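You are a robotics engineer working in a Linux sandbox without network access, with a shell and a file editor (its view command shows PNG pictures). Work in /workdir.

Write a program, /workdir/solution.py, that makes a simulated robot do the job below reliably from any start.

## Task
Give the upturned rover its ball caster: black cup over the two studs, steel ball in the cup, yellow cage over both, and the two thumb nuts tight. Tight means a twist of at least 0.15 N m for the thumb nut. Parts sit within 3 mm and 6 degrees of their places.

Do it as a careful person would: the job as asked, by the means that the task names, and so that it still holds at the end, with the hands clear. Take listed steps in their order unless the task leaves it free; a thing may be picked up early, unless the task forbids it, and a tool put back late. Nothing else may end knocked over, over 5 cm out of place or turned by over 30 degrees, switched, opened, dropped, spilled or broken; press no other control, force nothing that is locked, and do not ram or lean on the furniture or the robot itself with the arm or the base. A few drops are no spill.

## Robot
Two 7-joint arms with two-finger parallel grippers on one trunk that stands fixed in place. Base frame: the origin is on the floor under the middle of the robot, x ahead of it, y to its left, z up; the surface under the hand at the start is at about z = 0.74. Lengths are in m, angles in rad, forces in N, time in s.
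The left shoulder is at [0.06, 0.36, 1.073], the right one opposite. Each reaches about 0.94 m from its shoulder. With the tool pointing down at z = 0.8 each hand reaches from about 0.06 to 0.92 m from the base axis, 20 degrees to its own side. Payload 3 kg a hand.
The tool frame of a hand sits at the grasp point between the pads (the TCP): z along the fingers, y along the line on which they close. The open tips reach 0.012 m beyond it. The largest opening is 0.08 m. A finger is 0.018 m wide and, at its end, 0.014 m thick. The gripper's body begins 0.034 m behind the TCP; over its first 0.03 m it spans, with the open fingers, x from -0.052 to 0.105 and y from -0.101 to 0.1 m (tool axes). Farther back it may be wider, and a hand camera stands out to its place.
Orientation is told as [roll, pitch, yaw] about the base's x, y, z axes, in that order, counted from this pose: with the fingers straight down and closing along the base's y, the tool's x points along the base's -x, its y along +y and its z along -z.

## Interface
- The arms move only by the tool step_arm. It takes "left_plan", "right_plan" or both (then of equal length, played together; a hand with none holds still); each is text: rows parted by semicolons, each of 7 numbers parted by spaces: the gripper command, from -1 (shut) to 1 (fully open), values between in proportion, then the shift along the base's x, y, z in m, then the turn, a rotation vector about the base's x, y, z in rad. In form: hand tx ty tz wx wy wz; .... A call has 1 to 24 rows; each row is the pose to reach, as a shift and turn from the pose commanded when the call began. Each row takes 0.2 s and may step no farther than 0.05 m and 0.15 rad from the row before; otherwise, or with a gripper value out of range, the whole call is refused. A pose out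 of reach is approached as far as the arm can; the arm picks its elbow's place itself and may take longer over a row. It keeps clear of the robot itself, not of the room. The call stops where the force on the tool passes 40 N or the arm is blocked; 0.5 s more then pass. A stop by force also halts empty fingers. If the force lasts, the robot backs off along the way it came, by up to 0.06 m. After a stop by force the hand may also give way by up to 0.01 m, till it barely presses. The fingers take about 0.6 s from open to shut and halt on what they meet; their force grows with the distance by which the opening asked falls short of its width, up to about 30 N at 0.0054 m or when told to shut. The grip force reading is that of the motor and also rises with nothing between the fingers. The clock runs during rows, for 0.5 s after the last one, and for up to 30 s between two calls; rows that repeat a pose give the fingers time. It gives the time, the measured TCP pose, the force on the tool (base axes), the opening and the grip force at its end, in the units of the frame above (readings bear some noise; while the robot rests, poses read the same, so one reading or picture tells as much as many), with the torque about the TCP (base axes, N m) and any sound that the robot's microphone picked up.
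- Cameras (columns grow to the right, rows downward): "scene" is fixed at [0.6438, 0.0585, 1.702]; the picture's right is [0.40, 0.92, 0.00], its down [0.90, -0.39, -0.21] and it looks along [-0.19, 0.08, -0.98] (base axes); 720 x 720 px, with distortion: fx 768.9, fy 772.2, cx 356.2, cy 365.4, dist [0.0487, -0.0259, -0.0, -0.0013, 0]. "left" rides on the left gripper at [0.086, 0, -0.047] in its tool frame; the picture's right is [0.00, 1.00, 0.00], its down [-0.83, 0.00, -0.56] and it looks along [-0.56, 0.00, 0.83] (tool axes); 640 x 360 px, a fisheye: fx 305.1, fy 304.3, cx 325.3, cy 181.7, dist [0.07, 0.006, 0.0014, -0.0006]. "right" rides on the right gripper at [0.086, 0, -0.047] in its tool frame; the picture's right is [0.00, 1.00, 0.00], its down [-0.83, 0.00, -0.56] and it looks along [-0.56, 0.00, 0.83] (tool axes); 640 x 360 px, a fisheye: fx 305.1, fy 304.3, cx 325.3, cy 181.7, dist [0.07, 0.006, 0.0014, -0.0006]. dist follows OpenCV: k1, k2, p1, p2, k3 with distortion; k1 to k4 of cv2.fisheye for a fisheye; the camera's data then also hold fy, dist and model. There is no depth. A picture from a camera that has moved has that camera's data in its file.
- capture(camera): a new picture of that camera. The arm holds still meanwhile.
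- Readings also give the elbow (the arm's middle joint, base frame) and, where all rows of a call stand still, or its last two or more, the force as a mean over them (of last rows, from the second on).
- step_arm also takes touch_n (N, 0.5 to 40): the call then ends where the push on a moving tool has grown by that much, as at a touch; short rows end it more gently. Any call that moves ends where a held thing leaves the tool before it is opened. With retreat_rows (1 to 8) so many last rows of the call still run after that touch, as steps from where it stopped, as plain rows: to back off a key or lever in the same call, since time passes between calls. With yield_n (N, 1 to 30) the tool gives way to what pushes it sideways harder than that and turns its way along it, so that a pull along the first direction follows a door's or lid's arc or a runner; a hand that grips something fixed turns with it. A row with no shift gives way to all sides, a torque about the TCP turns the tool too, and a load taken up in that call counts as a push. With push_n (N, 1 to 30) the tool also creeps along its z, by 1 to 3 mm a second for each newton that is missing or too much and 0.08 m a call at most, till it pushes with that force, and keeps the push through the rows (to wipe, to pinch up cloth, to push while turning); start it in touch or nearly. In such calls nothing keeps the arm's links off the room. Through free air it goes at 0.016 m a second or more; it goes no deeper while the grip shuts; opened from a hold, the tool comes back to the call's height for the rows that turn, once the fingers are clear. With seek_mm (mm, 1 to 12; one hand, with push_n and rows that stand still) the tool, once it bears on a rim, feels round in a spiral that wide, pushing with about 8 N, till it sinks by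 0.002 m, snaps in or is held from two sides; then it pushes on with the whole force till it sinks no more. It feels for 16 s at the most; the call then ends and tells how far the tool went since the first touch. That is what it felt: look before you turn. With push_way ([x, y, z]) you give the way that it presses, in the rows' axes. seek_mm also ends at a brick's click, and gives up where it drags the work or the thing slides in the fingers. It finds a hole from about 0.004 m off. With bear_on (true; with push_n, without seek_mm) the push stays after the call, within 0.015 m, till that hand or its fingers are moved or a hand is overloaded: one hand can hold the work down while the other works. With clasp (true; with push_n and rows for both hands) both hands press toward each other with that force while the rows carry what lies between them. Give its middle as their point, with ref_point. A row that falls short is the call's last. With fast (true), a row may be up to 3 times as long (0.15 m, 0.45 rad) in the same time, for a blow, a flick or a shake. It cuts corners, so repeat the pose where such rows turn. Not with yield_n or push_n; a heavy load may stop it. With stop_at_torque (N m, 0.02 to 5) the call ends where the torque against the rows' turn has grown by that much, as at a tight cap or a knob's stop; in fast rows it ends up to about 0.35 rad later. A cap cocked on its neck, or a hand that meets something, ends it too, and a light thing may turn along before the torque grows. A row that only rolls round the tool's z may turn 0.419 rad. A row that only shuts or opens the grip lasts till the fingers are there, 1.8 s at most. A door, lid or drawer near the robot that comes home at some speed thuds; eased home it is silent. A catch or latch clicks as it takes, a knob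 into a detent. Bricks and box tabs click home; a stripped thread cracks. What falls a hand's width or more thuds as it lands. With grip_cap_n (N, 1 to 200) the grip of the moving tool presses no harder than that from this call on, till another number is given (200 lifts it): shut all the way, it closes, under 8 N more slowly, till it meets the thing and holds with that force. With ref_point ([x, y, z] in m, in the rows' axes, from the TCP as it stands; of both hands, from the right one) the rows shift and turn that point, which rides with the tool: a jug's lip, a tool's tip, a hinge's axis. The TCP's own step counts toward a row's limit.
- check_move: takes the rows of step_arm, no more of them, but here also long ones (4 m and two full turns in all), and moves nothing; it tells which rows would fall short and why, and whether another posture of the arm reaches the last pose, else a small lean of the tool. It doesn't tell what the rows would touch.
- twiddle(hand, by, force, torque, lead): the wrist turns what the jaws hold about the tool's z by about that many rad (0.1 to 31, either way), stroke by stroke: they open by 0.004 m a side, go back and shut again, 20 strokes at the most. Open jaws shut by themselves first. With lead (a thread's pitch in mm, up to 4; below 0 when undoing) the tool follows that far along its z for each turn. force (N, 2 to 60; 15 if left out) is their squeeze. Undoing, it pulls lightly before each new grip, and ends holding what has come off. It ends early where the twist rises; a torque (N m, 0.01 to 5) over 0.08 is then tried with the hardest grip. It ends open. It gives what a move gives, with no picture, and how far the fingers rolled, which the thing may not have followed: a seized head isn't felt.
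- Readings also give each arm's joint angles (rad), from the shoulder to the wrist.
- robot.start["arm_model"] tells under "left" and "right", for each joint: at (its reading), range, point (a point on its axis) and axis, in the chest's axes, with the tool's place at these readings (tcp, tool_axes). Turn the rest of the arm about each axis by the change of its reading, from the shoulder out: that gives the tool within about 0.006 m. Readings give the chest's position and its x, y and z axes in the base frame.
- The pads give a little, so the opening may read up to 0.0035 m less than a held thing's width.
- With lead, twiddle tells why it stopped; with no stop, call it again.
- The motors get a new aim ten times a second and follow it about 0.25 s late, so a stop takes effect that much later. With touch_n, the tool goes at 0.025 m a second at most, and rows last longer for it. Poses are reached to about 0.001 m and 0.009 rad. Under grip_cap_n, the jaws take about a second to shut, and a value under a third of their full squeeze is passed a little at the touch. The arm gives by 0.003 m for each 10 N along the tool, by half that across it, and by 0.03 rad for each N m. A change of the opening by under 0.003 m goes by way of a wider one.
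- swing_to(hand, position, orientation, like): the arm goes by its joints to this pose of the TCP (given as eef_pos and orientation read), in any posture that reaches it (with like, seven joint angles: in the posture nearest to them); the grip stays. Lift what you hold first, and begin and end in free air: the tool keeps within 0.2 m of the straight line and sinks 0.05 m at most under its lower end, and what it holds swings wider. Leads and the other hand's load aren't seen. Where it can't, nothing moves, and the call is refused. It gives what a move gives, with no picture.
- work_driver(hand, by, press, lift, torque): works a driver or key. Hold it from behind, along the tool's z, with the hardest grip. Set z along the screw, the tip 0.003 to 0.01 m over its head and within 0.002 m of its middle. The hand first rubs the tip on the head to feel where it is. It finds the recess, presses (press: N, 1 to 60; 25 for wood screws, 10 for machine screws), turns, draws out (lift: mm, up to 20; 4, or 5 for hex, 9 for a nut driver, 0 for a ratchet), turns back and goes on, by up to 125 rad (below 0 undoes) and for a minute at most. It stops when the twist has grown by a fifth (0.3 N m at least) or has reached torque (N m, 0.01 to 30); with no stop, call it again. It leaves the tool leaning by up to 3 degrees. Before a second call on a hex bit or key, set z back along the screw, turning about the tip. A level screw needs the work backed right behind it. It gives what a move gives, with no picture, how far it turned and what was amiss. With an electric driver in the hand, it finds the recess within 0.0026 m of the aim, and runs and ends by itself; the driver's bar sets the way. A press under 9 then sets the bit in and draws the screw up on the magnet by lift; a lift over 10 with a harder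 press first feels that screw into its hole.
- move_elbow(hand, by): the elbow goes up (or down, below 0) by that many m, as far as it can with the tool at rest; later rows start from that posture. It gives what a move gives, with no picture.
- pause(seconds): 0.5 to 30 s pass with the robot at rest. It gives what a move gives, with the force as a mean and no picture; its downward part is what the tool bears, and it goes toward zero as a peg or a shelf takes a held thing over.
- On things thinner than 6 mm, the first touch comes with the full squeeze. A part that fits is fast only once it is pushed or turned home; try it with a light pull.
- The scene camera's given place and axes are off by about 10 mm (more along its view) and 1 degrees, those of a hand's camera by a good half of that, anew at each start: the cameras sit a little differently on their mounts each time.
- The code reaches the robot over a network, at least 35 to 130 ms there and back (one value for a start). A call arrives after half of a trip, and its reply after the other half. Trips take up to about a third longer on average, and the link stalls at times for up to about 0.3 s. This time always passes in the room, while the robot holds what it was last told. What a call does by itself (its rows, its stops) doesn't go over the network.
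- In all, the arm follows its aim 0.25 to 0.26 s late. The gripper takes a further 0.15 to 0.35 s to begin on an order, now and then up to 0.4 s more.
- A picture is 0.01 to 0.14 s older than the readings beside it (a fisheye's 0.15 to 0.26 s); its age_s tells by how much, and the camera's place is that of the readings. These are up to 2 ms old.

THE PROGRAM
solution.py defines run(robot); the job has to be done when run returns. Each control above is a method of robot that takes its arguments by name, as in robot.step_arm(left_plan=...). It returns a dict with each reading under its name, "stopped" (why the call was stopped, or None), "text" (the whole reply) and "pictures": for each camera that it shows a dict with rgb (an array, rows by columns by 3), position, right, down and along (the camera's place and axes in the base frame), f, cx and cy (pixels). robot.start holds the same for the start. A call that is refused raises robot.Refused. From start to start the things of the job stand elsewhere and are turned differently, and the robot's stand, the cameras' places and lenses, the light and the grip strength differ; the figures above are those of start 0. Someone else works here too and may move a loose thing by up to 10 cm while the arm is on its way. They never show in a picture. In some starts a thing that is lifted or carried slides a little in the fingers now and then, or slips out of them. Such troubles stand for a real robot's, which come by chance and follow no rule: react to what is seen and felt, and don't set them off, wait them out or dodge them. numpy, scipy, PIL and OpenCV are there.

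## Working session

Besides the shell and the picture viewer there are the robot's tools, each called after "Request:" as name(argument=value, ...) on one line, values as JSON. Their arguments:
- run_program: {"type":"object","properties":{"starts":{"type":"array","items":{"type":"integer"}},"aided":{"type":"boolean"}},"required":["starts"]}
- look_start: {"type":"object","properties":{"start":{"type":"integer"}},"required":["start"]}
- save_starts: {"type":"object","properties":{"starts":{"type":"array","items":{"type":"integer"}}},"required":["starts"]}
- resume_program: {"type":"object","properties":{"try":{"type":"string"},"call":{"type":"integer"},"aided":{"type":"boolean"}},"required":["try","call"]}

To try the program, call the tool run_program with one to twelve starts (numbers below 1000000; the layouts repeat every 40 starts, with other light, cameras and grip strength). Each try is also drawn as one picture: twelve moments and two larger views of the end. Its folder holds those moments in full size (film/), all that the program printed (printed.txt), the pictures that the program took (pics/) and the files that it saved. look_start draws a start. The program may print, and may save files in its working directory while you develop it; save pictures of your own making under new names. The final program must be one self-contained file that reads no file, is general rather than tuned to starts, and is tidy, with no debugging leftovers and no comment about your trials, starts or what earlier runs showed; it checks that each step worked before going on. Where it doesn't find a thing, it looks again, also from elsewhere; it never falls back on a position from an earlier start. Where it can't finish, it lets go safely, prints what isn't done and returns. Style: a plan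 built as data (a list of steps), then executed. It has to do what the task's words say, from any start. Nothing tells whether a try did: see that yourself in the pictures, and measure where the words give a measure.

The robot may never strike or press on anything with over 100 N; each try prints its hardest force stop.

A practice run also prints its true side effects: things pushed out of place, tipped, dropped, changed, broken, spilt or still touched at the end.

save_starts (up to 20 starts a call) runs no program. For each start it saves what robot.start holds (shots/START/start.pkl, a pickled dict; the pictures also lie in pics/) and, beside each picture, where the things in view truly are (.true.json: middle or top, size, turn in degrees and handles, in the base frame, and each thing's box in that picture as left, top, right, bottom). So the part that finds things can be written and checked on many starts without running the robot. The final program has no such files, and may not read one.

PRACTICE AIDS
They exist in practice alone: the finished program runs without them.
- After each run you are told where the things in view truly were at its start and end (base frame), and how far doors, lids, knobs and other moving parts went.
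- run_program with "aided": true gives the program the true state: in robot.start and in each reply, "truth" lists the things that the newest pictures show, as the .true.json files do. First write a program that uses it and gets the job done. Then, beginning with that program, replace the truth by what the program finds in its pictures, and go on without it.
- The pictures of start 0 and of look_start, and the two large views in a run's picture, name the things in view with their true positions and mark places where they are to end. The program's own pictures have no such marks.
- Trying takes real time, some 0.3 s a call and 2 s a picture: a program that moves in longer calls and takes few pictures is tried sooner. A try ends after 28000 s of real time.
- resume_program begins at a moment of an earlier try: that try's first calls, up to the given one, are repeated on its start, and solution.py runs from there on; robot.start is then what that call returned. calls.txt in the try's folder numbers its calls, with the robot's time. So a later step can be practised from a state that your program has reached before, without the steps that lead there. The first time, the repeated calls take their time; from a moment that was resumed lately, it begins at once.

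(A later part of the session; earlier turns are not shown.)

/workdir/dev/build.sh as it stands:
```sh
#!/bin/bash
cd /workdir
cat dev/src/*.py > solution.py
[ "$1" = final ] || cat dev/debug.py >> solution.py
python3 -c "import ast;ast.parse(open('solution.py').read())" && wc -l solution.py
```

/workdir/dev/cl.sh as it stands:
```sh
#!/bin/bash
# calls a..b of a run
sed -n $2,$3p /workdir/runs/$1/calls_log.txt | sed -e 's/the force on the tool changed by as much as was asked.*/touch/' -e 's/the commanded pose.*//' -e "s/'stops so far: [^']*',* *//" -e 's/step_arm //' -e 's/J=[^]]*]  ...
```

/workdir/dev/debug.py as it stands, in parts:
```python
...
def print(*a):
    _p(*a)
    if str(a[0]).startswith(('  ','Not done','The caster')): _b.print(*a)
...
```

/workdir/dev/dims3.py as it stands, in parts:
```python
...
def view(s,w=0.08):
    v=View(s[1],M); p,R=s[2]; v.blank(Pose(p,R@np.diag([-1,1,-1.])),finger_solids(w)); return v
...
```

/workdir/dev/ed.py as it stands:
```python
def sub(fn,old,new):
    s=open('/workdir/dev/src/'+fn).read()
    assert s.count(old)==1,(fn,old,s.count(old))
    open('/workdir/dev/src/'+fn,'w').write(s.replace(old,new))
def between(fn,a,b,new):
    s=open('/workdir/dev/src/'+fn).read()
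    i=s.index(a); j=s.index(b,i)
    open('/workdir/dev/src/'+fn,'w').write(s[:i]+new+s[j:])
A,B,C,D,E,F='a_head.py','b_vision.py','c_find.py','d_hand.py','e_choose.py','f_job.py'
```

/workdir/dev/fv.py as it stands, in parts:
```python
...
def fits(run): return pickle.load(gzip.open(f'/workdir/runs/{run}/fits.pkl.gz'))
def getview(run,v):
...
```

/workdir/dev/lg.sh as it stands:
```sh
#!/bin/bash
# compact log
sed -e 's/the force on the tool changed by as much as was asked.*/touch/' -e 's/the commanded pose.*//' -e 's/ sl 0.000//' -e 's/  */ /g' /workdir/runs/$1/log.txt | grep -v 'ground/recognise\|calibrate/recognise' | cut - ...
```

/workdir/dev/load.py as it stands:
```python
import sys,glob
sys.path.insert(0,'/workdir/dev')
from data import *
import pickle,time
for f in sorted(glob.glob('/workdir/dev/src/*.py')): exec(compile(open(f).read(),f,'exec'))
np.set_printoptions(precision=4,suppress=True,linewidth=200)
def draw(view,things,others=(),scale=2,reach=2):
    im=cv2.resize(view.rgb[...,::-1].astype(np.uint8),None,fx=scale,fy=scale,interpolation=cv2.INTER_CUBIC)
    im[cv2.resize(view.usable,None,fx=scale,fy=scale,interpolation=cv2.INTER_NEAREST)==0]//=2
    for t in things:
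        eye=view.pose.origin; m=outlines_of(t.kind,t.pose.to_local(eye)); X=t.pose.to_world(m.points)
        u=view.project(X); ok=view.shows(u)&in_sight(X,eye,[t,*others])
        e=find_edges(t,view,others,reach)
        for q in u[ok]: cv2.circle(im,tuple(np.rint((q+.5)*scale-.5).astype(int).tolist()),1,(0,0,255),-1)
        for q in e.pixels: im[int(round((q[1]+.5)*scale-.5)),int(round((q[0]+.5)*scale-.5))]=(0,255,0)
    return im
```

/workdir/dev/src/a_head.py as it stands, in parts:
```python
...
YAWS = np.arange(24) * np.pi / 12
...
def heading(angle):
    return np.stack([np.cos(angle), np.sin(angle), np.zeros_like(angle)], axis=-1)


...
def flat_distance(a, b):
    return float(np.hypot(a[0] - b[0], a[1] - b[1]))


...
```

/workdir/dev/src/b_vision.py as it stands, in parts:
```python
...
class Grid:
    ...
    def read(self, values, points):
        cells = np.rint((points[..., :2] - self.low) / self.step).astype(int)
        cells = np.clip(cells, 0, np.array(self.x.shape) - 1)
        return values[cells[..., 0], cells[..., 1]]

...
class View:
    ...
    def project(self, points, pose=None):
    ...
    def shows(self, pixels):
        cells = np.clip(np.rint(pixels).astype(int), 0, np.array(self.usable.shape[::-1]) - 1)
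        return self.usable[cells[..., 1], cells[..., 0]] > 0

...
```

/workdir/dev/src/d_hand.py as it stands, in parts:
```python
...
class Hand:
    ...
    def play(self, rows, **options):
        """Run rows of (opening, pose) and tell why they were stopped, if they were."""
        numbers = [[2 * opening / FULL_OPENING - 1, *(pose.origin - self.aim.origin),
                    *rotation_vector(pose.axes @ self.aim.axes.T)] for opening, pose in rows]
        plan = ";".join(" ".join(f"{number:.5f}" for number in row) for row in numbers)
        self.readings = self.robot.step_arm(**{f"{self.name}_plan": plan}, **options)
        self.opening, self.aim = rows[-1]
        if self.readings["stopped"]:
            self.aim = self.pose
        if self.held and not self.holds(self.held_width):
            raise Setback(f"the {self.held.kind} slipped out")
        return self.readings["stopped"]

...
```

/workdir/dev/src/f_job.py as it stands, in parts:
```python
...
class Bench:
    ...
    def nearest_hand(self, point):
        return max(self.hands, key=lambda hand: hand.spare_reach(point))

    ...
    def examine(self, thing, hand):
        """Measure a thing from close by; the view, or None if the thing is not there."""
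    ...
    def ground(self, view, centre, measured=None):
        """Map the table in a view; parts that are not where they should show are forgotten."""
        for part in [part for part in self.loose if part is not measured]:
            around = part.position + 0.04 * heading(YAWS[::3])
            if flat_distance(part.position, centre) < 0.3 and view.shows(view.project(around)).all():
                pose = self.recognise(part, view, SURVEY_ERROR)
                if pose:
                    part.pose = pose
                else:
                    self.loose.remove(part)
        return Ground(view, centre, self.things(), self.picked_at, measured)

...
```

```bash
cd /workdir/dev; ./cl.sh 041_start144 166 169 170; ./cl.sh 041_start146 236 239 170; ls ../runs/041_start144/pics | sed -n 20,40p | tr '\n' ' '; python - <<'EOF'
from fv import *
T=[]
for run,tags in (('041_start144',('243r','252r')),('041_start146',('393l','401l'))):
    F=fits(run); row=[]
    for tag in tags:
        v=[v for f in F for v in f['views'] if v[0]==tag][0]; row.append(getview(run,v).rgb[...,::-1].astype(np.uint8))
    T.append(np.hstack(row))
cv2.imwrite('/tmp/o.png',np.vstack(T))
EOF
```

```text
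#166 t=253.9 {} right rows=1 p=[0.5845, 0.1848, 0.7896] o=[0.002, -0.002, 2.096] F=[0.8, -0.8, -0.2] T=[0.0, -0.03, 0.0] w=0.0361 []
#167 t=255.8 {'touch_n': 4.0} right rows=6 p=[0.5844, 0.1842, 0.7618] o=[0.0, -0.002, 2.098] F=[0.0, -0.1, -0.7] T=[-0.01, -0.01, -0.02] w=0.0361 []
#168 t=257.0 {'touch_n': 4.0} right rows=4 p=[0.5844, 0.1842, 0.7613] o=[0.002, -0.002, 2.096] F=[-0.1, -0.3, -0.4] T=[-0.03, 0.01, -0.01] w=0.0361 ["stopped in row 3 (ri
#169 t=258.4 {} right rows=4 p=[0.5843, 0.1836, 0.8793] o=[0.002, -0.002, 2.098] F=[-0.1, 0.0, -0.9] T=[-0.02, 0.0, -0.03] w=0.0361 []
#237 t=402.5 {} left rows=1 p=[0.8151, 0.3212, 0.7889] o=[-0.002, 0.0, -1.311] F=[-0.3, 0.6, 0.2] T=[0.0, 0.01, 0.0] w=0.0355 []
#238 t=404.6 {'touch_n': 4.0} left rows=6 p=[0.8143, 0.3208, 0.7628] o=[-0.002, 0.0, -1.311] F=[-0.7, -0.4, 0.1] T=[-0.03, 0.01, -0.01] w=0.0355 ["stopped in row 6 (left 
#239 t=406.1 {} left rows=4 p=[0.8149, 0.3225, 0.8796] o=[0.002, -0.002, -1.31] F=[0.9, 0.4, -0.5] T=[-0.01, -0.01, -0.03] w=0.0355 []
025_right.png 030_left.json 030_left.png 034_left.json 034_left.png 038_left.json 038_left.png 041_left.json 041_left.png 045_left.json 045_left.png 048_left.json 048_left.png 054_left.json 054_left.png 065_left.json 065_left.png 076_left.json 076_left.png 080_left.json 080_left.png 
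```

View /tmp/o.png

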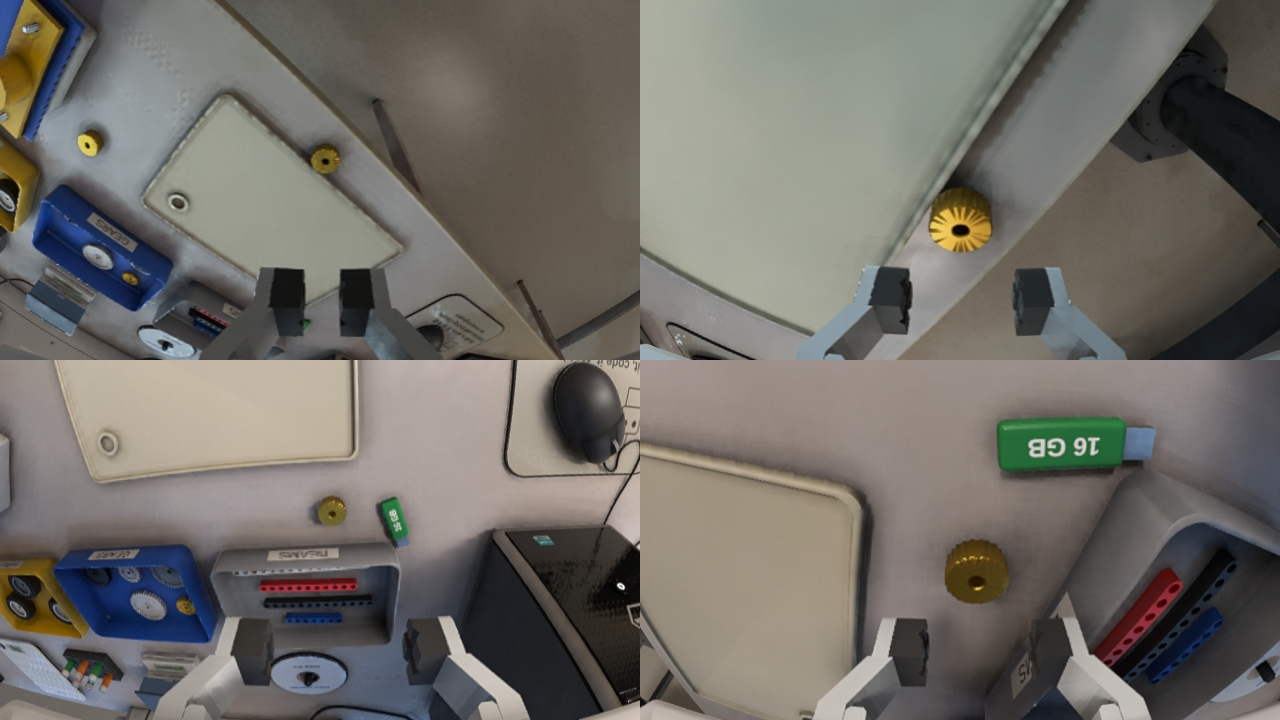

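```bash
cd /workdir/dev; cat src/*.py > /tmp/all.py; awk 'length>100{print FILENAME": "FNR": "length": "$0}' src/*.py; python - <<'EOF'
import ast,re,collections
s=open('/tmp/all.py').read(); t=ast.parse(s)
names=set()
for n in t.body:
    if isinstance(n,(ast.FunctionDef,ast.ClassDef)): names.add(n.name)
    if isinstance(n,ast.Assign):
        for x in ast.walk(n.targets[0]):
            if isinstance(x,ast.Name): names.add(x.id)
    if isinstance(n,ast.ClassDef):
        for m in n.body:
            if isinstance(m,ast.FunctionDef): names.add(m.name)
for k in sorted(names):
    if len(re.findall(r'\b'+k+r'\b',s))<2: print('unused',k)
for f in ast.walk(t):
    if isinstance(f,ast.FunctionDef):
        st={x.id for x in ast.walk(f) if isinstance(x,ast.Name) and isinstance(x.ctx,ast.Store)}|{a.arg for a in f.args.args}
        ld={x.id for x in ast.walk(f) if isinstance(x,ast.Name) and isinstance(x.ctx,ast.Load)}
        if st-ld-{'_','self'}: print(f.name,st-ld)
        sh=st&{n.name for n in t.body if isinstance(n,ast.FunctionDef)}
        if sh: print('shadow',f.name,sh)
EOF
```

```text
src/e_choose.py: 159: 101:     """A short slide over bare table that leaves both studs within reach, and a part in the clear."""
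src/f_job.py: 168: 102:             return self.examine(part, self.nearest_hand(part.position) if len(able) != 1 else able[0])
src/f_job.py: 212: 101:             if flat_distance(part.position, centre) < 0.3 and view.shows(view.project(around)).all():
unused __matmul__
```

```bash
cd /workdir/dev; python - <<'EOF'
from ed import *
sub(E,'"""A short slide over bare table that leaves both studs within reach, and a part in the clear."""','"""A short slide over bare table that leaves both studs within reach and a part clear."""')
sub(F,'''            return self.examine(part, self.nearest_hand(part.position) if len(able) != 1 else able[0])
''','''            hand = able[0] if len(able) == 1 else self.nearest_hand(part.position)
            return self.examine(part, hand)
''')
sub(F,'''            around = part.position + 0.04 * heading(YAWS[::3])
            if flat_distance(part.position, centre) < 0.3 and view.shows(view.project(around)).all():
''','''            around = view.project(part.position + 0.04 * heading(YAWS[::3]))
            if flat_distance(part.position, centre) < 0.3 and view.shows(around).all():
''')
EOF
./build.sh
```

```text
2168 solution.py
```

Request:
run_program(starts=[154,155,156,157,158,159,160,161,162,163,164,165])

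```text
start 154: the program ran to its end; ended at 621 s after 349 calls; force stops 0; side effects: none; picture: runs/042_start154/film.png
truly, at the start (base frame, m): upturned rover middle [0.611, -0.124, 0.787], turned 72.0 degrees; caster cup middle [0.602, 0.271, 0.757], turned -166.0 degrees; steel ball middle [0.554, 0.177, 0.758], turned -7.0 degrees; caster cage middle [0.475, 0.285, 0.758], turned 89.0 degrees; thumb nut middle [0.714, 0.197, 0.746], turned -88.0 degrees; thumb nut middle [0.635, 0.041, 0.746], turned -168.0 degrees; caster parts board middle [0.59, 0.21, 0.745], turned -90.0 degrees; eject button middle [0.741, 0.521, 1.014], slid to -0.0 (shut 0.0, open 0.002); memory stick middle [0.734, 0.384, 0.744], turned -70.0 degrees; fifteen-hole beam middle [0.778, 0.284, 0.749], turned -88.0 degrees; model wheel middle [0.794, -0.15, 0.755], turned -58.0 degrees; nine-hole beam middle [0.76, -0.31, 0.745], turned -28.0 degrees; eleven-hole beam middle [0.806, 0.29, 0.749], turned -91.0 degrees; forty-tooth gear middle [0.78, 0.129, 0.747], turned -126.0 degrees; wheels tray middle [0.82, -0.15, 0.76], turned -90.0 degrees; beams tray middle [0.82, 0.29, 0.76], turned -90.0 degrees
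truly, at the end (base frame, m): upturned rover middle [0.611, -0.127, 0.787], turned 70.0 degrees; caster cup middle [0.664, -0.145, 0.802], turned 71.0 degrees; steel ball middle [0.664, -0.145, 0.822], turned 110.0 degrees; caster cage middle [0.664, -0.145, 0.814], turned -109.0 degrees; thumb nut middle [0.681, -0.097, 0.808], turned 151.0 degrees; thumb nut middle [0.646, -0.194, 0.808], turned 15.0 degrees; main mouse middle [0.616, 0.574, 0.761], turned -48.0 degrees; hard mouse pad middle [0.587, 0.593, 0.741], turned -87.0 degrees; main mouse second button middle [0.646, 0.581, 0.767], slid to -0.0 (shut 0.0, open 0.001); caster parts board middle [0.59, 0.21, 0.745], turned -90.0 degrees
truly, parts that move: eject button slides from 0 (shut) to 2 (open) mm: -0 at the start, -0 to -0 on the way, -0 at the end; main mouse main button slides from 0 (shut) to 1 (open) mm: -0 at the start, -0 to -0 on the way, -0 at the end; main mouse wheel turns from 0 (shut) to 360 (open) degrees: -0 at the start, -0 to -0 on the way, -0 at the end; main mouse second button slides from 0 (shut) to 1 (open) mm: -0 at the start, -0 to -0 on the way, -0 at the end
  the first nut holds against 0.28 N m, -0.0 mm above the cage
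  the second nut holds against 0.29 N m, -0.2 mm above the cage
The caster is fitted and both nuts are tight.

start 155: the program ran to its end; ended at 588 s after 333 calls; force stops 0; side effects: none; picture: runs/042_start155/film.png
truly, at the start (base frame, m): upturned rover middle [0.649, -0.072, 0.787], turned 148.0 degrees; caster cup middle [0.654, 0.242, 0.757], turned 89.0 degrees; steel ball middle [0.77, 0.329, 0.753], turned 69.0 degrees; caster cage middle [0.598, 0.3, 0.763], turned -90.0 degrees; thumb nut middle [0.753, 0.159, 0.746], turned -45.0 degrees; thumb nut middle [0.516, 0.165, 0.746], turned -104.0 degrees; caster parts board middle [0.64, 0.26, 0.745], turned -90.0 degrees; nine-hole beam middle [0.81, -0.26, 0.745], turned -28.0 degrees; model wheel middle [0.844, -0.1, 0.755], turned -58.0 degrees; wheels tray middle [0.87, -0.1, 0.76], turned -90.0 degrees; model wheel middle [0.896, -0.16, 0.755], turned -62.0 degrees; thirty-six-tooth gear middle [0.84, -0.34, 0.743], turned -90.0 degrees
truly, at the end (base frame, m): upturned rover middle [0.651, -0.069, 0.787], turned 147.0 degrees; caster cup middle [0.681, -0.021, 0.802], turned -33.0 degrees; steel ball middle [0.681, -0.021, 0.822], turned -22.0 degrees; caster cage middle [0.681, -0.022, 0.814], turned -32.0 degrees; thumb nut middle [0.725, -0.05, 0.808], turned -93.0 degrees; thumb nut middle [0.637, 0.006, 0.808], turned -158.0 degrees
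truly, parts that move: main mouse second button slides from 0 (shut) to 1 (open) mm: -0 at the start, -0 to -0 on the way, -0 at the end; main mouse wheel turns from 0 (shut) to 360 (open) degrees: -0 at the start, -0 to -0 on the way, -0 at the end; main mouse main button slides from 0 (shut) to 1 (open) mm: -0 at the start, -0 to -0 on the way, -0 at the end
  the first nut holds against 0.26 N m, 0.0 mm above the cage
  the second nut holds against 0.26 N m, -0.2 mm above the cage
The caster is fitted and both nuts are tight.

start 156: the program ran to its end; ended at 743 s after 436 calls; force stops 0; side effects: none; picture: runs/042_start156/film.png
truly, at the start (base frame, m): upturned rover middle [0.656, -0.082, 0.787], turned -2.0 degrees; caster cup middle [0.688, 0.3, 0.757], turned -90.0 degrees; steel ball middle [0.658, 0.07, 0.753], turned -87.0 degrees; caster cage middle [0.609, 0.279, 0.763], turned 92.0 degrees; thumb nut middle [0.756, 0.185, 0.746], turned -113.0 degrees; thumb nut middle [0.531, 0.334, 0.746], turned -80.0 degrees; caster parts board middle [0.64, 0.26, 0.745], turned -90.0 degrees; nine-hole beam middle [0.81, -0.26, 0.745], turned -28.0 degrees; model wheel middle [0.844, -0.1, 0.755], turned -58.0 degrees; wheels tray middle [0.87, -0.1, 0.76], turned -90.0 degrees
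truly, at the end (base frame, m): upturned rover middle [0.653, -0.084, 0.787], turned -3.0 degrees; caster cup middle [0.65, -0.141, 0.802], turned -3.0 degrees; steel ball middle [0.65, -0.141, 0.822], turned -15.0 degrees; caster cage middle [0.65, -0.14, 0.814], turned 177.0 degrees; thumb nut middle [0.598, -0.138, 0.808], turned -127.0 degrees; thumb nut middle [0.702, -0.143, 0.808], turned -150.0 degrees
truly, parts that move: eject button slides from 0 (shut) to 2 (open) mm: -0 at the start, -0 to -0 on the way, -0 at the end; main mouse second button slides from 0 (shut) to 1 (open) mm: -0 at the start, -0 to -0 on the way, -0 at the end; main mouse wheel turns from 0 (shut) to 360 (open) degrees: -0 at the start, -0 to -0 on the way, -0 at the end; main mouse main button slides from 0 (shut) to 1 (open) mm: -0 at the start, -0 to -0 on the way, -0 at the end
  the first nut holds against 0.26 N m, 0.2 mm above the cage
  the nut slipped out
  the nut slipped out
  the second nut holds against 0.27 N m, 0.2 mm above the cage
The caster is fitted and both nuts are tight.

start 157: the program ran to its end; ended at 623 s after 359 calls; force stops 0; side effects: none; picture: runs/042_start157/film.png
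truly, at the start (base frame, m): upturned rover middle [0.647, -0.088, 0.787], turned -87.0 degrees; caster cup middle [0.793, -0.104, 0.752], turned -104.0 degrees; steel ball middle [0.696, 0.117, 0.758], turned -84.0 degrees; caster cage middle [0.648, 0.25, 0.763], turned -90.0 degrees; thumb nut middle [0.752, 0.259, 0.751], turned 135.0 degrees; thumb nut middle [0.571, 0.184, 0.746], turned 49.0 degrees; caster parts board middle [0.69, 0.21, 0.745], turned -90.0 degrees
truly, at the end (base frame, m): upturned rover middle [0.64, -0.082, 0.787], turned -81.0 degrees; caster cup middle [0.585, -0.091, 0.802], turned 99.0 degrees; steel ball middle [0.585, -0.091, 0.822], turned -30.0 degrees; caster cage middle [0.585, -0.091, 0.814], turned -81.0 degrees; thumb nut middle [0.593, -0.142, 0.808], turned 37.0 degrees; thumb nut middle [0.577, -0.039, 0.808], turned -70.0 degrees
truly, parts that move: main mouse second button slides from 0 (shut) to 1 (open) mm: -0 at the start, -0 to -0 on the way, -0 at the end; main mouse wheel turns from 0 (shut) to 360 (open) degrees: -0 at the start, -0 to -0 on the way, -0 at the end; main mouse main button slides from 0 (shut) to 1 (open) mm: -0 at the start, -0 to -0 on the way, -0 at the end
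  the cup stopped 3.2 mm from its seat; lining it up again
  the first nut stopped 4.0 mm from its seat; lining it up again
  the nut is caught
  the first nut holds against 0.30 N m, 0.1 mm above the cage
  the second nut holds against 0.38 N m, -0.0 mm above the cage
The caster is fitted and both nuts are tight.

start 158: the program ran to its end; ended at 664 s after 387 calls; force stops 0; side effects: none; picture: runs/042_start158/film.png
truly, at the start (base frame, m): upturned rover middle [0.703, -0.03, 0.787], turned -3.0 degrees; caster cup middle [0.767, 0.351, 0.757], turned -88.0 degrees; steel ball middle [0.585, 0.157, 0.753], turned -65.0 degrees; caster cage middle [0.678, 0.347, 0.763], turned -88.0 degrees; thumb nut middle [0.786, 0.104, 0.746], turned -103.0 degrees; thumb nut middle [0.638, 0.128, 0.746], turned -67.0 degrees; nine-hole beam middle [0.86, -0.21, 0.745], turned -28.0 degrees; caster parts board middle [0.721, 0.309, 0.745], turned -88.0 degrees; thirty-six-tooth gear middle [0.89, -0.29, 0.743], turned -90.0 degrees
truly, at the end (base frame, m): upturned rover middle [0.699, -0.037, 0.787], turned -6.0 degrees; caster cup middle [0.694, -0.094, 0.802], turned 174.0 degrees; steel ball middle [0.694, -0.094, 0.822], turned -57.0 degrees; caster cage middle [0.694, -0.093, 0.814], turned 174.0 degrees; thumb nut middle [0.745, -0.098, 0.808], turned -100.0 degrees; thumb nut middle [0.642, -0.088, 0.808], turned -38.0 degrees
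truly, parts that move: generator crank turns from 0 (shut) to 360 (open) degrees: -0 at the start, -0 to -0 on the way, -0 at the end
  the first nut holds against 0.46 N m, -0.0 mm above the cage
  the second nut holds against 0.31 N m, 0.0 mm above the cage
The caster is fitted and both nuts are tight.

start 159: the program ran to its end; ended at 873 s after 471 calls; force stops 0; side effects: none; picture: runs/042_start159/film.png
truly, at the start (base frame, m): upturned rover middle [0.768, -0.104, 0.787], turned 86.0 degrees; caster cup middle [0.771, 0.328, 0.757], turned -94.0 degrees; steel ball middle [0.859, 0.302, 0.753], turned 42.0 degrees; caster cage middle [0.681, 0.334, 0.763], turned -94.0 degrees; thumb nut middle [0.753, 0.107, 0.746], turned 6.0 degrees; thumb nut middle [0.718, 0.048, 0.746], turned 45.0 degrees; nine-hole beam middle [0.91, -0.26, 0.745], turned -28.0 degrees; model wheel middle [0.944, -0.1, 0.755], turned -58.0 degrees
truly, at the end (base frame, m): upturned rover middle [0.753, -0.11, 0.787], turned 86.0 degrees; caster cup middle [0.809, -0.113, 0.802], turned -93.0 degrees; steel ball middle [0.809, -0.113, 0.822], turned -126.0 degrees; caster cage middle [0.81, -0.113, 0.814], turned -93.0 degrees; thumb nut middle [0.806, -0.166, 0.808], turned 115.0 degrees; thumb nut middle [0.812, -0.062, 0.808], turned -116.0 degrees
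truly, parts that move: generator crank turns from 0 (shut) to 360 (open) degrees: -0 at the start, -0 to -0 on the way, -0 at the end; main mouse second button slides from 0 (shut) to 1 (open) mm: -0 at the start, -0 to -0 on the way, -0 at the end; tower power button slides from 0 (shut) to 2 (open) mm: -0 at the start, -0 to -0 on the way, -0 at the end; main mouse wheel turns from 0 (shut) to 360 (open) degrees: -0 at the start, -0 to -0 on the way, -0 at the end; main mouse main button slides from 0 (shut) to 1 (open) mm: -0 at the start, -0 to -0 on the way, -0 at the end
  the cage is not where it was
  the first nut holds against 0.36 N m, -0.1 mm above the cage
  the second nut holds against 0.26 N m, 0.1 mm above the cage
The caster is fitted and both nuts are tight.

start 160: the program ran to its end; ended at 528 s after 307 calls; force stops 0; side effects: none; picture: runs/042_start160/film.png
truly, at the start (base frame, m): upturned rover middle [0.606, 0.011, 0.787], turned -80.0 degrees; caster cup middle [0.638, 0.35, 0.757], turned -90.0 degrees; steel ball middle [0.719, 0.167, 0.753], turned -4.0 degrees; caster cage middle [0.548, 0.35, 0.763], turned -90.0 degrees; thumb nut middle [0.483, 0.36, 0.746], turned -106.0 degrees; thumb nut middle [0.524, 0.154, 0.746], turned -86.0 degrees; caster parts board middle [0.59, 0.31, 0.745], turned -90.0 degrees; programming lead plug middle [0.732, 0.719, 0.968], turned -90.0 degrees; memory stick middle [0.734, 0.484, 0.744], turned -70.0 degrees; disc tray middle [0.808, 0.682, 1.036], slid to 0.0 (shut 0.0, open 0.14); fifteen-hole beam middle [0.778, 0.384, 0.749], turned -88.0 degrees; tower power button middle [0.741, 0.68, 0.854], slid to -0.0 (shut 0.0, open 0.002); main mouse middle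 [0.616, 0.674, 0.761], turned -48.0 degrees; eleven-hole beam middle [0.806, 0.39, 0.749], turned -91.0 degrees; model wheel middle [0.794, -0.05, 0.755], turned -58.0 degrees; nine-hole beam middle [0.76, -0.21, 0.745], turned -28.0 degrees
truly, at the end (base frame, m): upturned rover middle [0.604, 0.011, 0.787], turned -80.0 degrees; caster cup middle [0.549, 0.001, 0.802], turned -80.0 degrees; steel ball middle [0.549, 0.001, 0.822], turned 8.0 degrees; caster cage middle [0.549, 0.001, 0.814], turned -80.0 degrees; thumb nut middle [0.558, -0.05, 0.808], turned 154.0 degrees; thumb nut middle [0.54, 0.053, 0.808], turned -96.0 degrees; caster parts board middle [0.59, 0.31, 0.745], turned -90.0 degrees
truly, parts that move: disc tray slides from 0 (shut) to 140 (open) mm: 0 at the start, 0 to 0 on the way, 0 at the end; tower power button slides from 0 (shut) to 2 (open) mm: -0 at the start, -0 to -0 on the way, -0 at the end; main mouse second button slides from 0 (shut) to 1 (open) mm: -0 at the start, -0 to -0 on the way, -0 at the end; main mouse wheel turns from 0 (shut) to 360 (open) degrees: -0 at the start, -0 to -0 on the way, -0 at the end; main mouse main button slides from 0 (shut) to 1 (open) mm: -0 at the start, -0 to -0 on the way, -0 at the end
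  the first nut holds against 0.31 N m, 0.2 mm above the cage
  the second nut holds against 0.28 N m, 0.0 mm above the cage
The caster is fitted and both nuts are tight.

start 161: the program ran to its end; ended at 616 s after 355 calls; force stops 0; side effects: none; picture: runs/042_start161/film.png
truly, at the start (base frame, m): upturned rover middle [0.653, -0.093, 0.787], turned -93.0 degrees; caster cup middle [0.705, 0.344, 0.757], turned -88.0 degrees; steel ball middle [0.662, 0.205, 0.758], turned -69.0 degrees; caster cage middle [0.615, 0.342, 0.763], turned -88.0 degrees; thumb nut middle [0.53, 0.355, 0.746], turned -179.0 degrees; thumb nut middle [0.754, 0.111, 0.746], turned 133.0 degrees; caster parts board middle [0.658, 0.303, 0.745], turned -88.0 degrees; forty-tooth gear middle [0.83, 0.229, 0.747], turned -126.0 degrees; fifteen-hole beam middle [0.828, 0.384, 0.749], turned -88.0 degrees; eject button middle [0.791, 0.621, 1.014], slid to -0.0 (shut 0.0, open 0.002); twenty-four-tooth gear middle [0.83, 0.17, 0.747], turned -50.0 degrees; memory stick middle [0.784, 0.484, 0.744], turned -70.0 degrees; eleven-hole beam middle [0.856, 0.39, 0.749], turned -91.0 degrees; gears tray middle [0.86, 0.17, 0.76], turned -90.0 degrees; beams tray middle [0.87, 0.39, 0.76], turned -90.0 degrees; thirty-six-tooth gear middle [0.83, 0.111, 0.747], turned -78.0 degrees
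truly, at the end (base frame, m): upturned rover middle [0.65, -0.091, 0.787], turned -94.0 degrees; caster cup middle [0.594, -0.088, 0.802], turned -93.0 degrees; steel ball middle [0.594, -0.088, 0.822], turned -12.0 degrees; caster cage middle [0.594, -0.088, 0.814], turned -93.0 degrees; thumb nut middle [0.591, -0.14, 0.808], turned 129.0 degrees; thumb nut middle [0.598, -0.036, 0.808], turned 34.0 degrees
truly, parts that move: eject button slides from 0 (shut) to 2 (open) mm: -0 at the start, -0 to -0 on the way, -0 at the end; generator crank turns from 0 (shut) to 360 (open) degrees: -0 at the start, -0 to -0 on the way, -0 at the end; top drawer slides from 0 (shut) to 380 (open) mm: 0 at the start, 0 to 0 on the way, 0 at the end; generator pinion turns from 0 (shut) to 360 (open) degrees: 0 at the start, 0 to 0 on the way, 0 at the end; main mouse second button slides from 0 (shut) to 1 (open) mm: -0 at the start, -0 to -0 on the way, -0 at the end; main mouse wheel turns from 0 (shut) to 360 (open) degrees: -0 at the start, -0 to -0 on the way, -0 at the end; main mouse main button slides from 0 (shut) to 1 (open) mm: -0 at the start, -0 to -0 on the way, -0 at the end
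  the cage is not where it was
  the hand touched something beside the nut; choosing another grasp
  the first nut holds against 0.25 N m, -0.0 mm above the cage
  the second nut holds against 0.27 N m, -0.0 mm above the cage
The caster is fitted and both nuts are tight.

start 162: the program ran to its end; ended at 566 s after 323 calls; force stops 0; side effects: none; picture: runs/042_start162/film.png
truly, at the start (base frame, m): upturned rover middle [0.642, -0.072, 0.787], turned -99.0 degrees; caster cup middle [0.688, 0.25, 0.757], turned -90.0 degrees; steel ball middle [0.526, 0.075, 0.753], turned 59.0 degrees; caster cage middle [0.598, 0.25, 0.763], turned -90.0 degrees; thumb nut middle [0.773, 0.298, 0.746], turned -99.0 degrees; thumb nut middle [0.764, 0.248, 0.746], turned -174.0 degrees; caster parts board middle [0.64, 0.21, 0.745], turned -90.0 degrees; model wheel middle [0.844, -0.15, 0.755], turned -58.0 degrees; nine-hole beam middle [0.81, -0.31, 0.745], turned -28.0 degrees; wheels tray middle [0.87, -0.15, 0.76], turned -90.0 degrees; model wheel middle [0.896, -0.21, 0.755], turned -62.0 degrees; model wheel middle [0.896, -0.09, 0.755], turned -52.0 degrees; thirty-six-tooth gear middle [0.83, 0.011, 0.747], turned -78.0 degrees; memory stick middle [0.784, 0.384, 0.744], turned -70.0 degrees; thirty-six-tooth gear middle [0.84, -0.39, 0.743], turned -90.0 degrees; fifteen-hole beam middle [0.828, 0.284, 0.749], turned -88.0 degrees
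truly, at the end (base frame, m): upturned rover middle [0.64, -0.071, 0.787], turned -100.0 degrees; caster cup middle [0.585, -0.061, 0.802], turned -100.0 degrees; steel ball middle [0.585, -0.061, 0.822], turned 64.0 degrees; caster cage middle [0.585, -0.061, 0.814], turned -100.0 degrees; thumb nut middle [0.576, -0.112, 0.808], turned 168.0 degrees; thumb nut middle [0.594, -0.01, 0.808], turned 110.0 degrees
truly, parts that move: main mouse second button slides from 0 (shut) to 1 (open) mm: -0 at the start, -0 to -0 on the way, -0 at the end; main mouse wheel turns from 0 (shut) to 360 (open) degrees: -0 at the start, -0 to -0 on the way, -0 at the end; main mouse main button slides from 0 (shut) to 1 (open) mm: -0 at the start, -0 to -0 on the way, -0 at the end; tower power button slides from 0 (shut) to 2 (open) mm: -0 at the start, -0 to -0 on the way, -0 at the end
  the first nut holds against 0.32 N m, 0.1 mm above the cage
  the second nut holds against 0.30 N m, -0.1 mm above the cage
The caster is fitted and both nuts are tight.

start 163: the program ran to its end; ended at 613 s after 344 calls; force stops 0; side effects: none; picture: runs/042_start163/film.png
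truly, at the start (base frame, m): upturned rover middle [0.603, -0.108, 0.787], turned -163.0 degrees; caster cup middle [0.638, 0.2, 0.757], turned -90.0 degrees; steel ball middle [0.536, 0.102, 0.758], turned 52.0 degrees; caster cage middle [0.548, 0.2, 0.763], turned -90.0 degrees; thumb nut middle [0.71, 0.22, 0.746], turned -135.0 degrees; thumb nut middle [0.471, 0.093, 0.746], turned -44.0 degrees; caster parts board middle [0.59, 0.16, 0.745], turned -90.0 degrees; memory stick middle [0.734, 0.334, 0.744], turned -70.0 degrees; programming lead plug middle [0.731, 0.569, 0.968], turned -90.0 degrees; main mouse middle [0.616, 0.524, 0.761], turned -48.0 degrees; fifteen-hole beam middle [0.778, 0.234, 0.749], turned -88.0 degrees; tower power button middle [0.741, 0.53, 0.854], slid to -0.0 (shut 0.0, open 0.002); main mouse second button middle [0.646, 0.531, 0.767], slid to -0.0 (shut 0.0, open 0.001); disc tray middle [0.808, 0.532, 1.036], slid to 0.0 (shut 0.0, open 0.14); main mouse wheel middle [0.637, 0.543, 0.767], turned to -0.0 degrees (shut 0.0, open 360.0); model wheel middle [0.794, -0.2, 0.755], turned -58.0 degrees
truly, at the end (base frame, m): upturned rover middle [0.604, -0.107, 0.787], turned -163.0 degrees; caster cup middle [0.588, -0.053, 0.802], turned 17.0 degrees; steel ball middle [0.588, -0.053, 0.822], turned -66.0 degrees; caster cage middle [0.588, -0.053, 0.814], turned -163.0 degrees; thumb nut middle [0.538, -0.068, 0.808], turned 37.0 degrees; thumb nut middle [0.637, -0.038, 0.808], turned 133.0 degrees; main mouse middle [0.616, 0.524, 0.761], turned -48.0 degrees; hard mouse pad middle [0.587, 0.543, 0.741], turned -87.0 degrees; main mouse main button middle [0.626, 0.553, 0.767], slid to -0.0 (shut 0.0, open 0.001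); main mouse wheel middle [0.637, 0.543, 0.767], turned to -0.0 degrees (shut 0.0, open 360.0); main mouse second button middle [0.646, 0.531, 0.767], slid to -0.0 (shut 0.0, open 0.001); tower power button middle [0.741, 0.53, 0.854], slid to -0.0 (shut 0.0, open 0.002)
truly, parts that move: tower power button slides from 0 (shut) to 2 (open) mm: -0 at the start, -0 to -0 on the way, -0 at the end; main mouse second button slides from 0 (shut) to 1 (open) mm: -0 at the start, -0 to -0 on the way, -0 at the end; disc tray slides from 0 (shut) to 140 (open) mm: 0 at the start, 0 to 0 on the way, 0 at the end; main mouse wheel turns from 0 (shut) to 360 (open) degrees: -0 at the start, -0 to -0 on the way, -0 at the end; main mouse main button slides from 0 (shut) to 1 (open) mm: -0 at the start, -0 to -0 on the way, -0 at the end
  the first nut holds against 0.31 N m, -0.1 mm above the cage
  the second nut holds against 0.28 N m, -0.1 mm above the cage
The caster is fitted and both nuts are tight.

start 164: the program ran to its end; ended at 768 s after 436 calls; force stops 0; side effects: none; picture: runs/042_start164/film.png
truly, at the start (base frame, m): upturned rover middle [0.566, -0.069, 0.787], turned 6.0 degrees; caster cup middle [0.663, 0.218, 0.757], turned -90.0 degrees; steel ball middle [0.713, -0.054, 0.753], turned 79.0 degrees; caster cage middle [0.562, 0.182, 0.763], turned -83.0 degrees; thumb nut middle [0.622, 0.062, 0.751], turned 60.0 degrees; thumb nut middle [0.49, 0.077, 0.746], turned -109.0 degrees; nine-hole beam middle [0.76, -0.31, 0.745], turned -28.0 degrees; eject button middle [0.741, 0.521, 1.014], slid to -0.0 (shut 0.0, open 0.002); model wheel middle [0.794, -0.15, 0.755], turned -58.0 degrees; model wheel middle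 [0.846, -0.21, 0.755], turned -62.0 degrees; thirty-six-tooth gear middle [0.79, -0.39, 0.743], turned -90.0 degrees; wheels tray middle [0.82, -0.15, 0.76], turned -90.0 degrees; caster parts board middle [0.615, 0.178, 0.745], turned -90.0 degrees; fifteen-hole beam middle [0.778, 0.284, 0.749], turned -88.0 degrees; eleven-hole beam middle [0.806, 0.29, 0.749], turned -91.0 degrees; model wheel middle [0.846, -0.09, 0.755], turned -52.0 degrees
truly, at the end (base frame, m): upturned rover middle [0.564, -0.076, 0.787], turned 4.0 degrees; caster cup middle [0.568, -0.132, 0.802], turned 4.0 degrees; steel ball middle [0.568, -0.132, 0.822], turned 23.0 degrees; caster cage middle [0.568, -0.132, 0.814], turned -175.0 degrees; thumb nut middle [0.619, -0.128, 0.808], turned 72.0 degrees; thumb nut middle [0.516, -0.135, 0.808], turned -21.0 degrees; main mouse middle [0.616, 0.574, 0.761], turned -48.0 degrees; hard mouse pad middle [0.587, 0.593, 0.741], turned -87.0 degrees; main mouse second button middle [0.646, 0.581, 0.767], slid to -0.0 (shut 0.0, open 0.001)
truly, parts that move: eject button slides from 0 (shut) to 2 (open) mm: -0 at the start, -0 to -0 on the way, -0 at the end; generator crank turns from 0 (shut) to 360 (open) degrees: -0 at the start, -0 to -0 on the way, -0 at the end; main mouse main button slides from 0 (shut) to 1 (open) mm: -0 at the start, -0 to -0 on the way, -0 at the end; main mouse wheel turns from 0 (shut) to 360 (open) degrees: -0 at the start, -0 to -0 on the way, -0 at the end; main mouse second button slides from 0 (shut) to 1 (open) mm: -0 at the start, -0 to -0 on the way, -0 at the end
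  the first nut holds against 0.44 N m, 0.1 mm above the cage
  the nut slipped out
  the nut slipped out
  the second nut holds against 0.28 N m, 0.2 mm above the cage
The caster is fitted and both nuts are tight.

start 165: the program ran to its end; ended at 369 s after 230 calls; force stops 0; side effects: caster cage is still touched; picture: runs/042_start165/film.png
truly, at the start (base frame, m): upturned rover middle [0.668, -0.159, 0.787], turned 85.0 degrees; caster cup middle [0.688, 0.25, 0.757], turned -90.0 degrees; steel ball middle [0.691, 0.014, 0.753], turned -169.0 degrees; caster cage middle [0.598, 0.25, 0.763], turned -90.0 degrees; thumb nut middle [0.76, 0.236, 0.746], turned 138.0 degrees; thumb nut middle [0.52, 0.314, 0.746], turned -19.0 degrees; caster parts board middle [0.64, 0.21, 0.745], turned -90.0 degrees; memory stick middle [0.784, 0.384, 0.744], turned -70.0 degrees; fifteen-hole beam middle [0.828, 0.284, 0.749], turned -88.0 degrees; eleven-hole beam middle [0.856, 0.29, 0.749], turned -91.0 degrees; main mouse middle [0.666, 0.574, 0.761], turned -48.0 degrees; programming lead plug middle [0.782, 0.619, 0.968], turned -90.0 degrees; forty-tooth gear middle [0.83, 0.129, 0.747], turned -126.0 degrees; beams tray middle [0.87, 0.29, 0.76], turned -90.0 degrees; main mouse second button middle [0.696, 0.581, 0.767], slid to -0.0 (shut 0.0, open 0.001); tower power button middle [0.791, 0.58, 0.854], slid to -0.0 (shut 0.0, open 0.002)
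truly, at the end (base frame, m): upturned rover middle [0.668, -0.159, 0.787], turned 85.0 degrees; caster cup middle [0.723, -0.164, 0.802], turned 85.0 degrees; steel ball middle [0.723, -0.164, 0.822], turned -99.0 degrees; caster cage middle [0.377, 0.419, 1.063], turned -4.0 degrees; thumb nut middle [0.76, 0.236, 0.746], turned 138.0 degrees; thumb nut middle [0.52, 0.314, 0.746], turned -19.0 degrees
truly, parts that move: main mouse second button slides from 0 (shut) to 1 (open) mm: -0 at the start, -0 to -0 on the way, -0 at the end; tower power button slides from 0 (shut) to 2 (open) mm: -0 at the start, -0 to -0 on the way, -0 at the end; generator crank turns from 0 (shut) to 360 (open) degrees: -0 at the start, -0 to -0 on the way, -0 at the end; main mouse wheel turns from 0 (shut) to 360 (open) degrees: -0 at the start, -0 to -0 on the way, -0 at the end; main mouse main button slides from 0 (shut) to 1 (open) mm: -0 at the start, -0 to -0 on the way, -0 at the end
  the cage does not come to rest on the table
  the cage does not come to rest on the table
  the cage does not come to rest on the table
  the cage does not come to rest on the table
  the cage does not come to rest on the table
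  the cage does not come to rest on the table
  the cage does not come to rest on the table
  the cage does not come to rest on the table
  the cage does not come to rest on the table
  the cage does not come to rest on the table
  the cage does not come to rest on the table
  the cage does not come to rest on the table
  the cage does not come to rest on the table
  the cage does not come to rest on the table
  the cage does not come to rest on the table
  the cage does not come to rest on the table
Not done: put the cage over both; put the first nut on its stud; tighten the first nut; put the second nut on its stud; tighten the second nut; let go
```

```bash
cd /workdir/dev; ./lg.sh 042_start165 220 | grep -A22 "^put the cage"; grep -n "touch_n': 3.0" ../runs/042_start165/calls_log.txt | sed -E 's/J=\[[^]]*\]//; s/E=\[[^]]*\]//; s/step_arm//; s/the force on the tool changed.*/touch/' | cut -c1-230 | head -14
```

```text
put the cage over both
 fit recognise/recognise cage ['178r'] sup 0.95 at [0.5985 0.2497 0.7424] yaw 1.570 moved [ 0.4 0.5 -0.1]
 fit recognise/recognise nut ['178r'] sup 0.83 at [0.5197 0.3119 0.7408] yaw -0.000 moved [-0.3 1.3 -1.7]
 fit recognise/recognise nut ['178r'] sup 0.84 at [0.759 0.2343 0.7403] yaw -0.000 moved [ 3.8 1. -2.2]
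 grasp #114 cage left cost 4.1 crowd 0.0 yaw -1.57 lean -0.00 direct False
 fit recognise/recognise nut ['187l'] sup 0.74 at [0.5197 0.3129 0.7413] yaw -0.000 moved [-0.5 0.2 -1.2]
 set down at [0.6071 0.1779 0.7655]
 fit fetch/pick cage ['178r', '196l'] sup 0.69 at [0.5974 0.2495 0.7439] yaw 1.571 moved [-1.1 -0.3 1.5]
 #131 t=211.4 ["stopped in row 1 (left hand): touch
 the cage does not come to rest on the table
 #138 t=222.4 ["stopped in row 1 (left hand): touch
 the cage does not come to rest on the table
 #145 t=232.9 ["stopped in row 1 (left hand): touch
 the cage does not come to rest on the table
 #151 t=242.7 ["stopped in row 1 (left hand): touch
 the cage does not come to rest on the table
 #158 t=253.3 ["stopped in row 1 (left hand): touch
 the cage does not come to rest on the table
 #164 t=263.0 ["stopped in row 1 (left hand): touch
 the cage does not come to rest on the table
 #170 t=272.9 ["stopped in row 1 (left hand): touch
 the cage does not come to rest on the table
 #177 t=283.4 ["stopped in row 2 (left hand): touch
55:#55 t=87.6  {'touch_n': 3.0} left rows=20 p=[0.5837, 0.013, 0.7848] o=[0.002, -0.002, -0.523] F=[0.2, -1.0, -0.7] T=[0.02, 0.06, -0.01] w=0.03   []
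56:#56 t=88.6  {'touch_n': 3.0} left rows=2 p=[0.5835, 0.013, 0.7754] o=[0.002, -0.002, -0.523] F=[0.3, 0.6, -0.5] T=[0.01, -0.02, 0.01] w=0.03   []
57:#57 t=91.3  {'touch_n': 3.0} left rows=11 p=[0.5838, 0.0122, 0.7606] o=[0.002, -0.002, -0.523] F=[-0.5, -0.6, 0.0] T=[0.01, 0.02, 0.0] w=0.03   ["stopped in row 10 (left hand): touch
130:#130 t=210.3  {'touch_n': 3.0} left rows=20 p=[0.6075, 0.178, 0.7824] o=[0.004, -0.002, -1.569] F=[-0.7, 0.3, 0.1] T=[0.0, 0.01, -0.02] w=0.0388   []
131:#131 t=211.4  {'touch_n': 3.0} left rows=1 p=[0.6069, 0.1778, 0.7799] o=[0.004, -0.002, -1.571] F=[-0.9, -0.9, -0.4] T=[0.03, 0.0, -0.01] w=0.0388   ["stopped in row 1 (left hand): touch
137:#137 t=221.2  {'touch_n': 3.0} left rows=20 p=[0.5978, 0.2486, 0.7836] o=[0.004, 0.0, -1.571] F=[0.0, 0.3, -0.7] T=[-0.01, 0.01, 0.03] w=0.0388   []
138:#138 t=222.4  {'touch_n': 3.0} left rows=1 p=[0.5973, 0.2484, 0.78] o=[0.004, 0.0, -1.569] F=[-1.2, -0.5, 0.1] T=[-0.01, -0.02, 0.02] w=0.0388   ["stopped in row 1 (left hand): touch
144:#144 t=231.8  {'touch_n': 3.0} left rows=20 p=[0.598, 0.249, 0.7843] o=[0.004, 0.0, -1.569] F=[0.7, 0.2, -0.4] T=[0.03, 0.02, 0.01] w=0.0388   []
145:#145 t=232.9  {'touch_n': 3.0} left rows=1 p=[0.5978, 0.2487, 0.7797] o=[0.004, 0.0, -1.569] F=[-0.6, 0.5, 0.0] T=[0.0, 0.0, -0.05] w=0.0388   ["stopped in row 1 (left hand): touch
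150:#150 t=241.5  {'touch_n': 3.0} left rows=20 p=[0.5974, 0.2484, 0.784] o=[-0.002, -0.002, -1.571] F=[-0.1, 0.1, -0.3] T=[-0.04, -0.01, -0.02] w=0.0388   []
151:#151 t=242.7  {'touch_n': 3.0} left rows=1 p=[0.5981, 0.2489, 0.7798] o=[-0.002, -0.002, -1.571] F=[-0.1, 0.0, 1.1] T=[0.04, 0.01, 0.02] w=0.0388   ["stopped in row 1 (left hand): touch
157:#157 t=252.1  {'touch_n': 3.0} left rows=20 p=[0.596, 0.249, 0.7838] o=[0.007, -0.002, -1.571] F=[0.5, 0.2, 0.0] T=[-0.01, 0.01, -0.01] w=0.0388   []
158:#158 t=253.3  {'touch_n': 3.0} left rows=1 p=[0.5963, 0.2491, 0.7797] o=[0.007, -0.002, -1.571] F=[0.6, 0.0, 0.5] T=[0.05, 0.04, -0.01] w=0.0388   ["stopped in row 1 (left hand): touch
163:#163 t=261.9  {'touch_n': 3.0} left rows=20 p=[0.5975, 0.2491, 0.7841] o=[0.007, 0.0, -1.571] F=[-0.1, -0.7, -0.8] T=[0.01, 0.0, -0.01] w=0.0388   []
```

View /workdir/runs/042_start165/film.png

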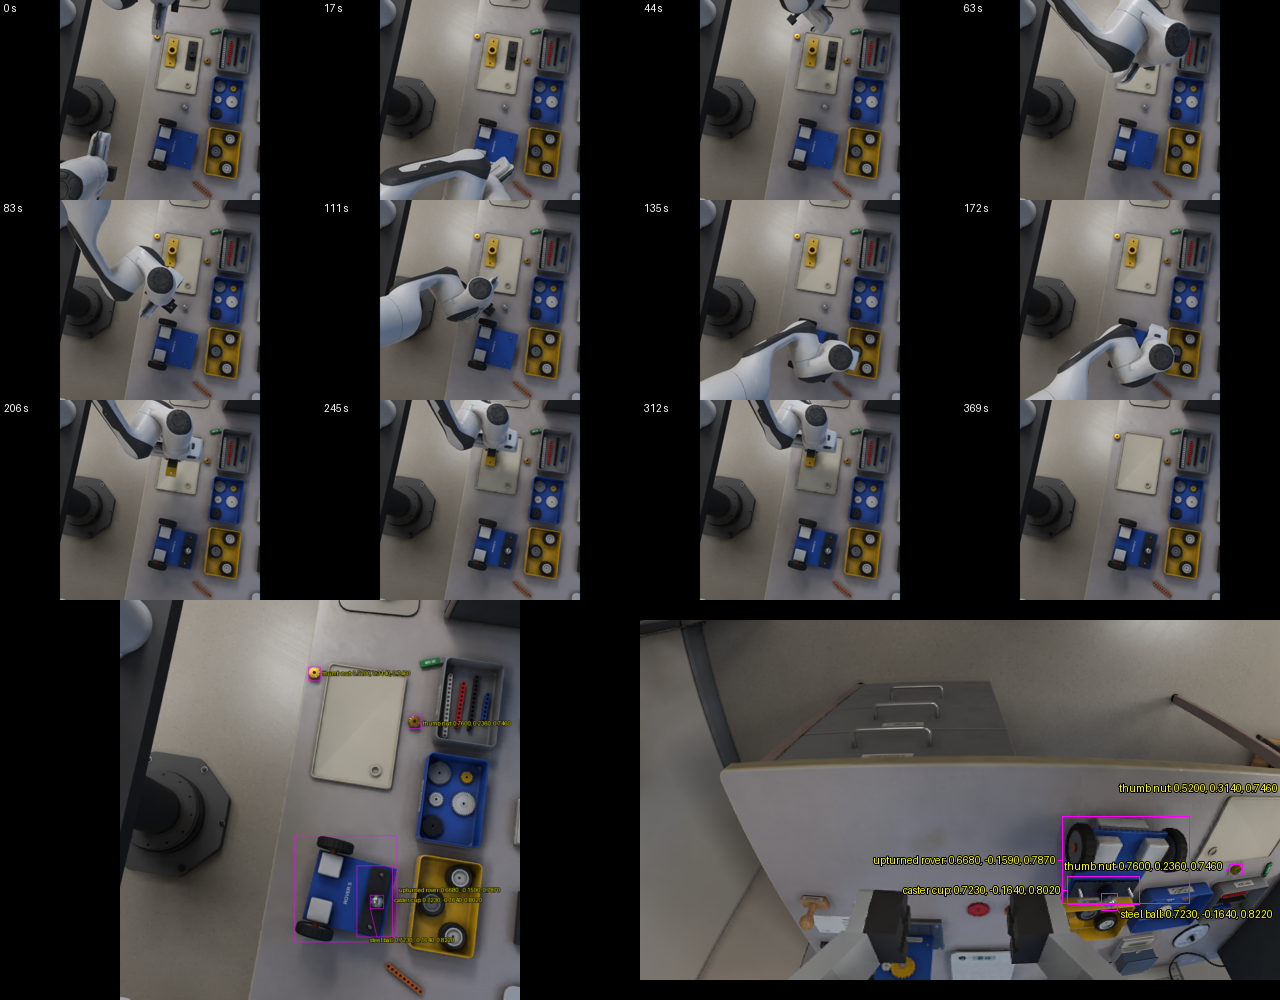

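```bash
cd /workdir; cat dev/preset.sh; sed -n 80,120p dev/debug.py; sed -n 120,134p runs/042_start165/calls.txt | cut -c1-150; cat > solution.py <<'EOF'
def run(robot):
    robot.pause(seconds=0.5)
    r=robot.capture(camera="left")
    print(robot.start["left_eef_pos"],robot.start["left_orientation"])
EOF
```

```text
#!/bin/bash
# debug build that starts with some parts fitted / strayed: preset.sh "'cup','ball'" "'nut'" [steps]
cd /workdir; dev/build.sh
cat >> solution.py <<Y

_init=Bench.__init__
def _preset(s,robot):
    _init(s,robot); s.fitted=[$1]; s.strayed={k:np.array([.65,0,.8]) for k in [$2]}
Bench.__init__=_preset
_mp=make_plan
def make_plan():
    p=_mp(); only=[${3}]
    return [p[i] for i in only] if only else p
Y
def best_rover_shift(*a):
    p=_rs(*a); _p('    rover shift',p); return p
_co=carry_out
def carry_out(bench,step):
    _p(f'== #{_spy.n} t={_spy.t}'); return _co(bench,step)
_run=run
def run(robot):
    global _spy
    import pickle,gzip
    _spy=_Spy(robot)
    try: _run(_spy)
    finally:
        pickle.dump(_fits,gzip.open('fits.pkl.gz','wb')); _p('end',_spy.n,_spy.t)
120 195.2 s step_arm
121 196.3 s pause
122 196.4 s capture
123 197.5 s step_arm
124 199.3 s step_arm
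125 200.7 s step_arm
126 202.4 s step_arm
127 203.3 s step_arm
128 204.5 s step_arm
129 205.7 s step_arm
130 210.3 s step_arm
131 211.4 s step_arm
132 212.5 s pause
133 213.3 s step_arm
134 214.2 s step_arm
```

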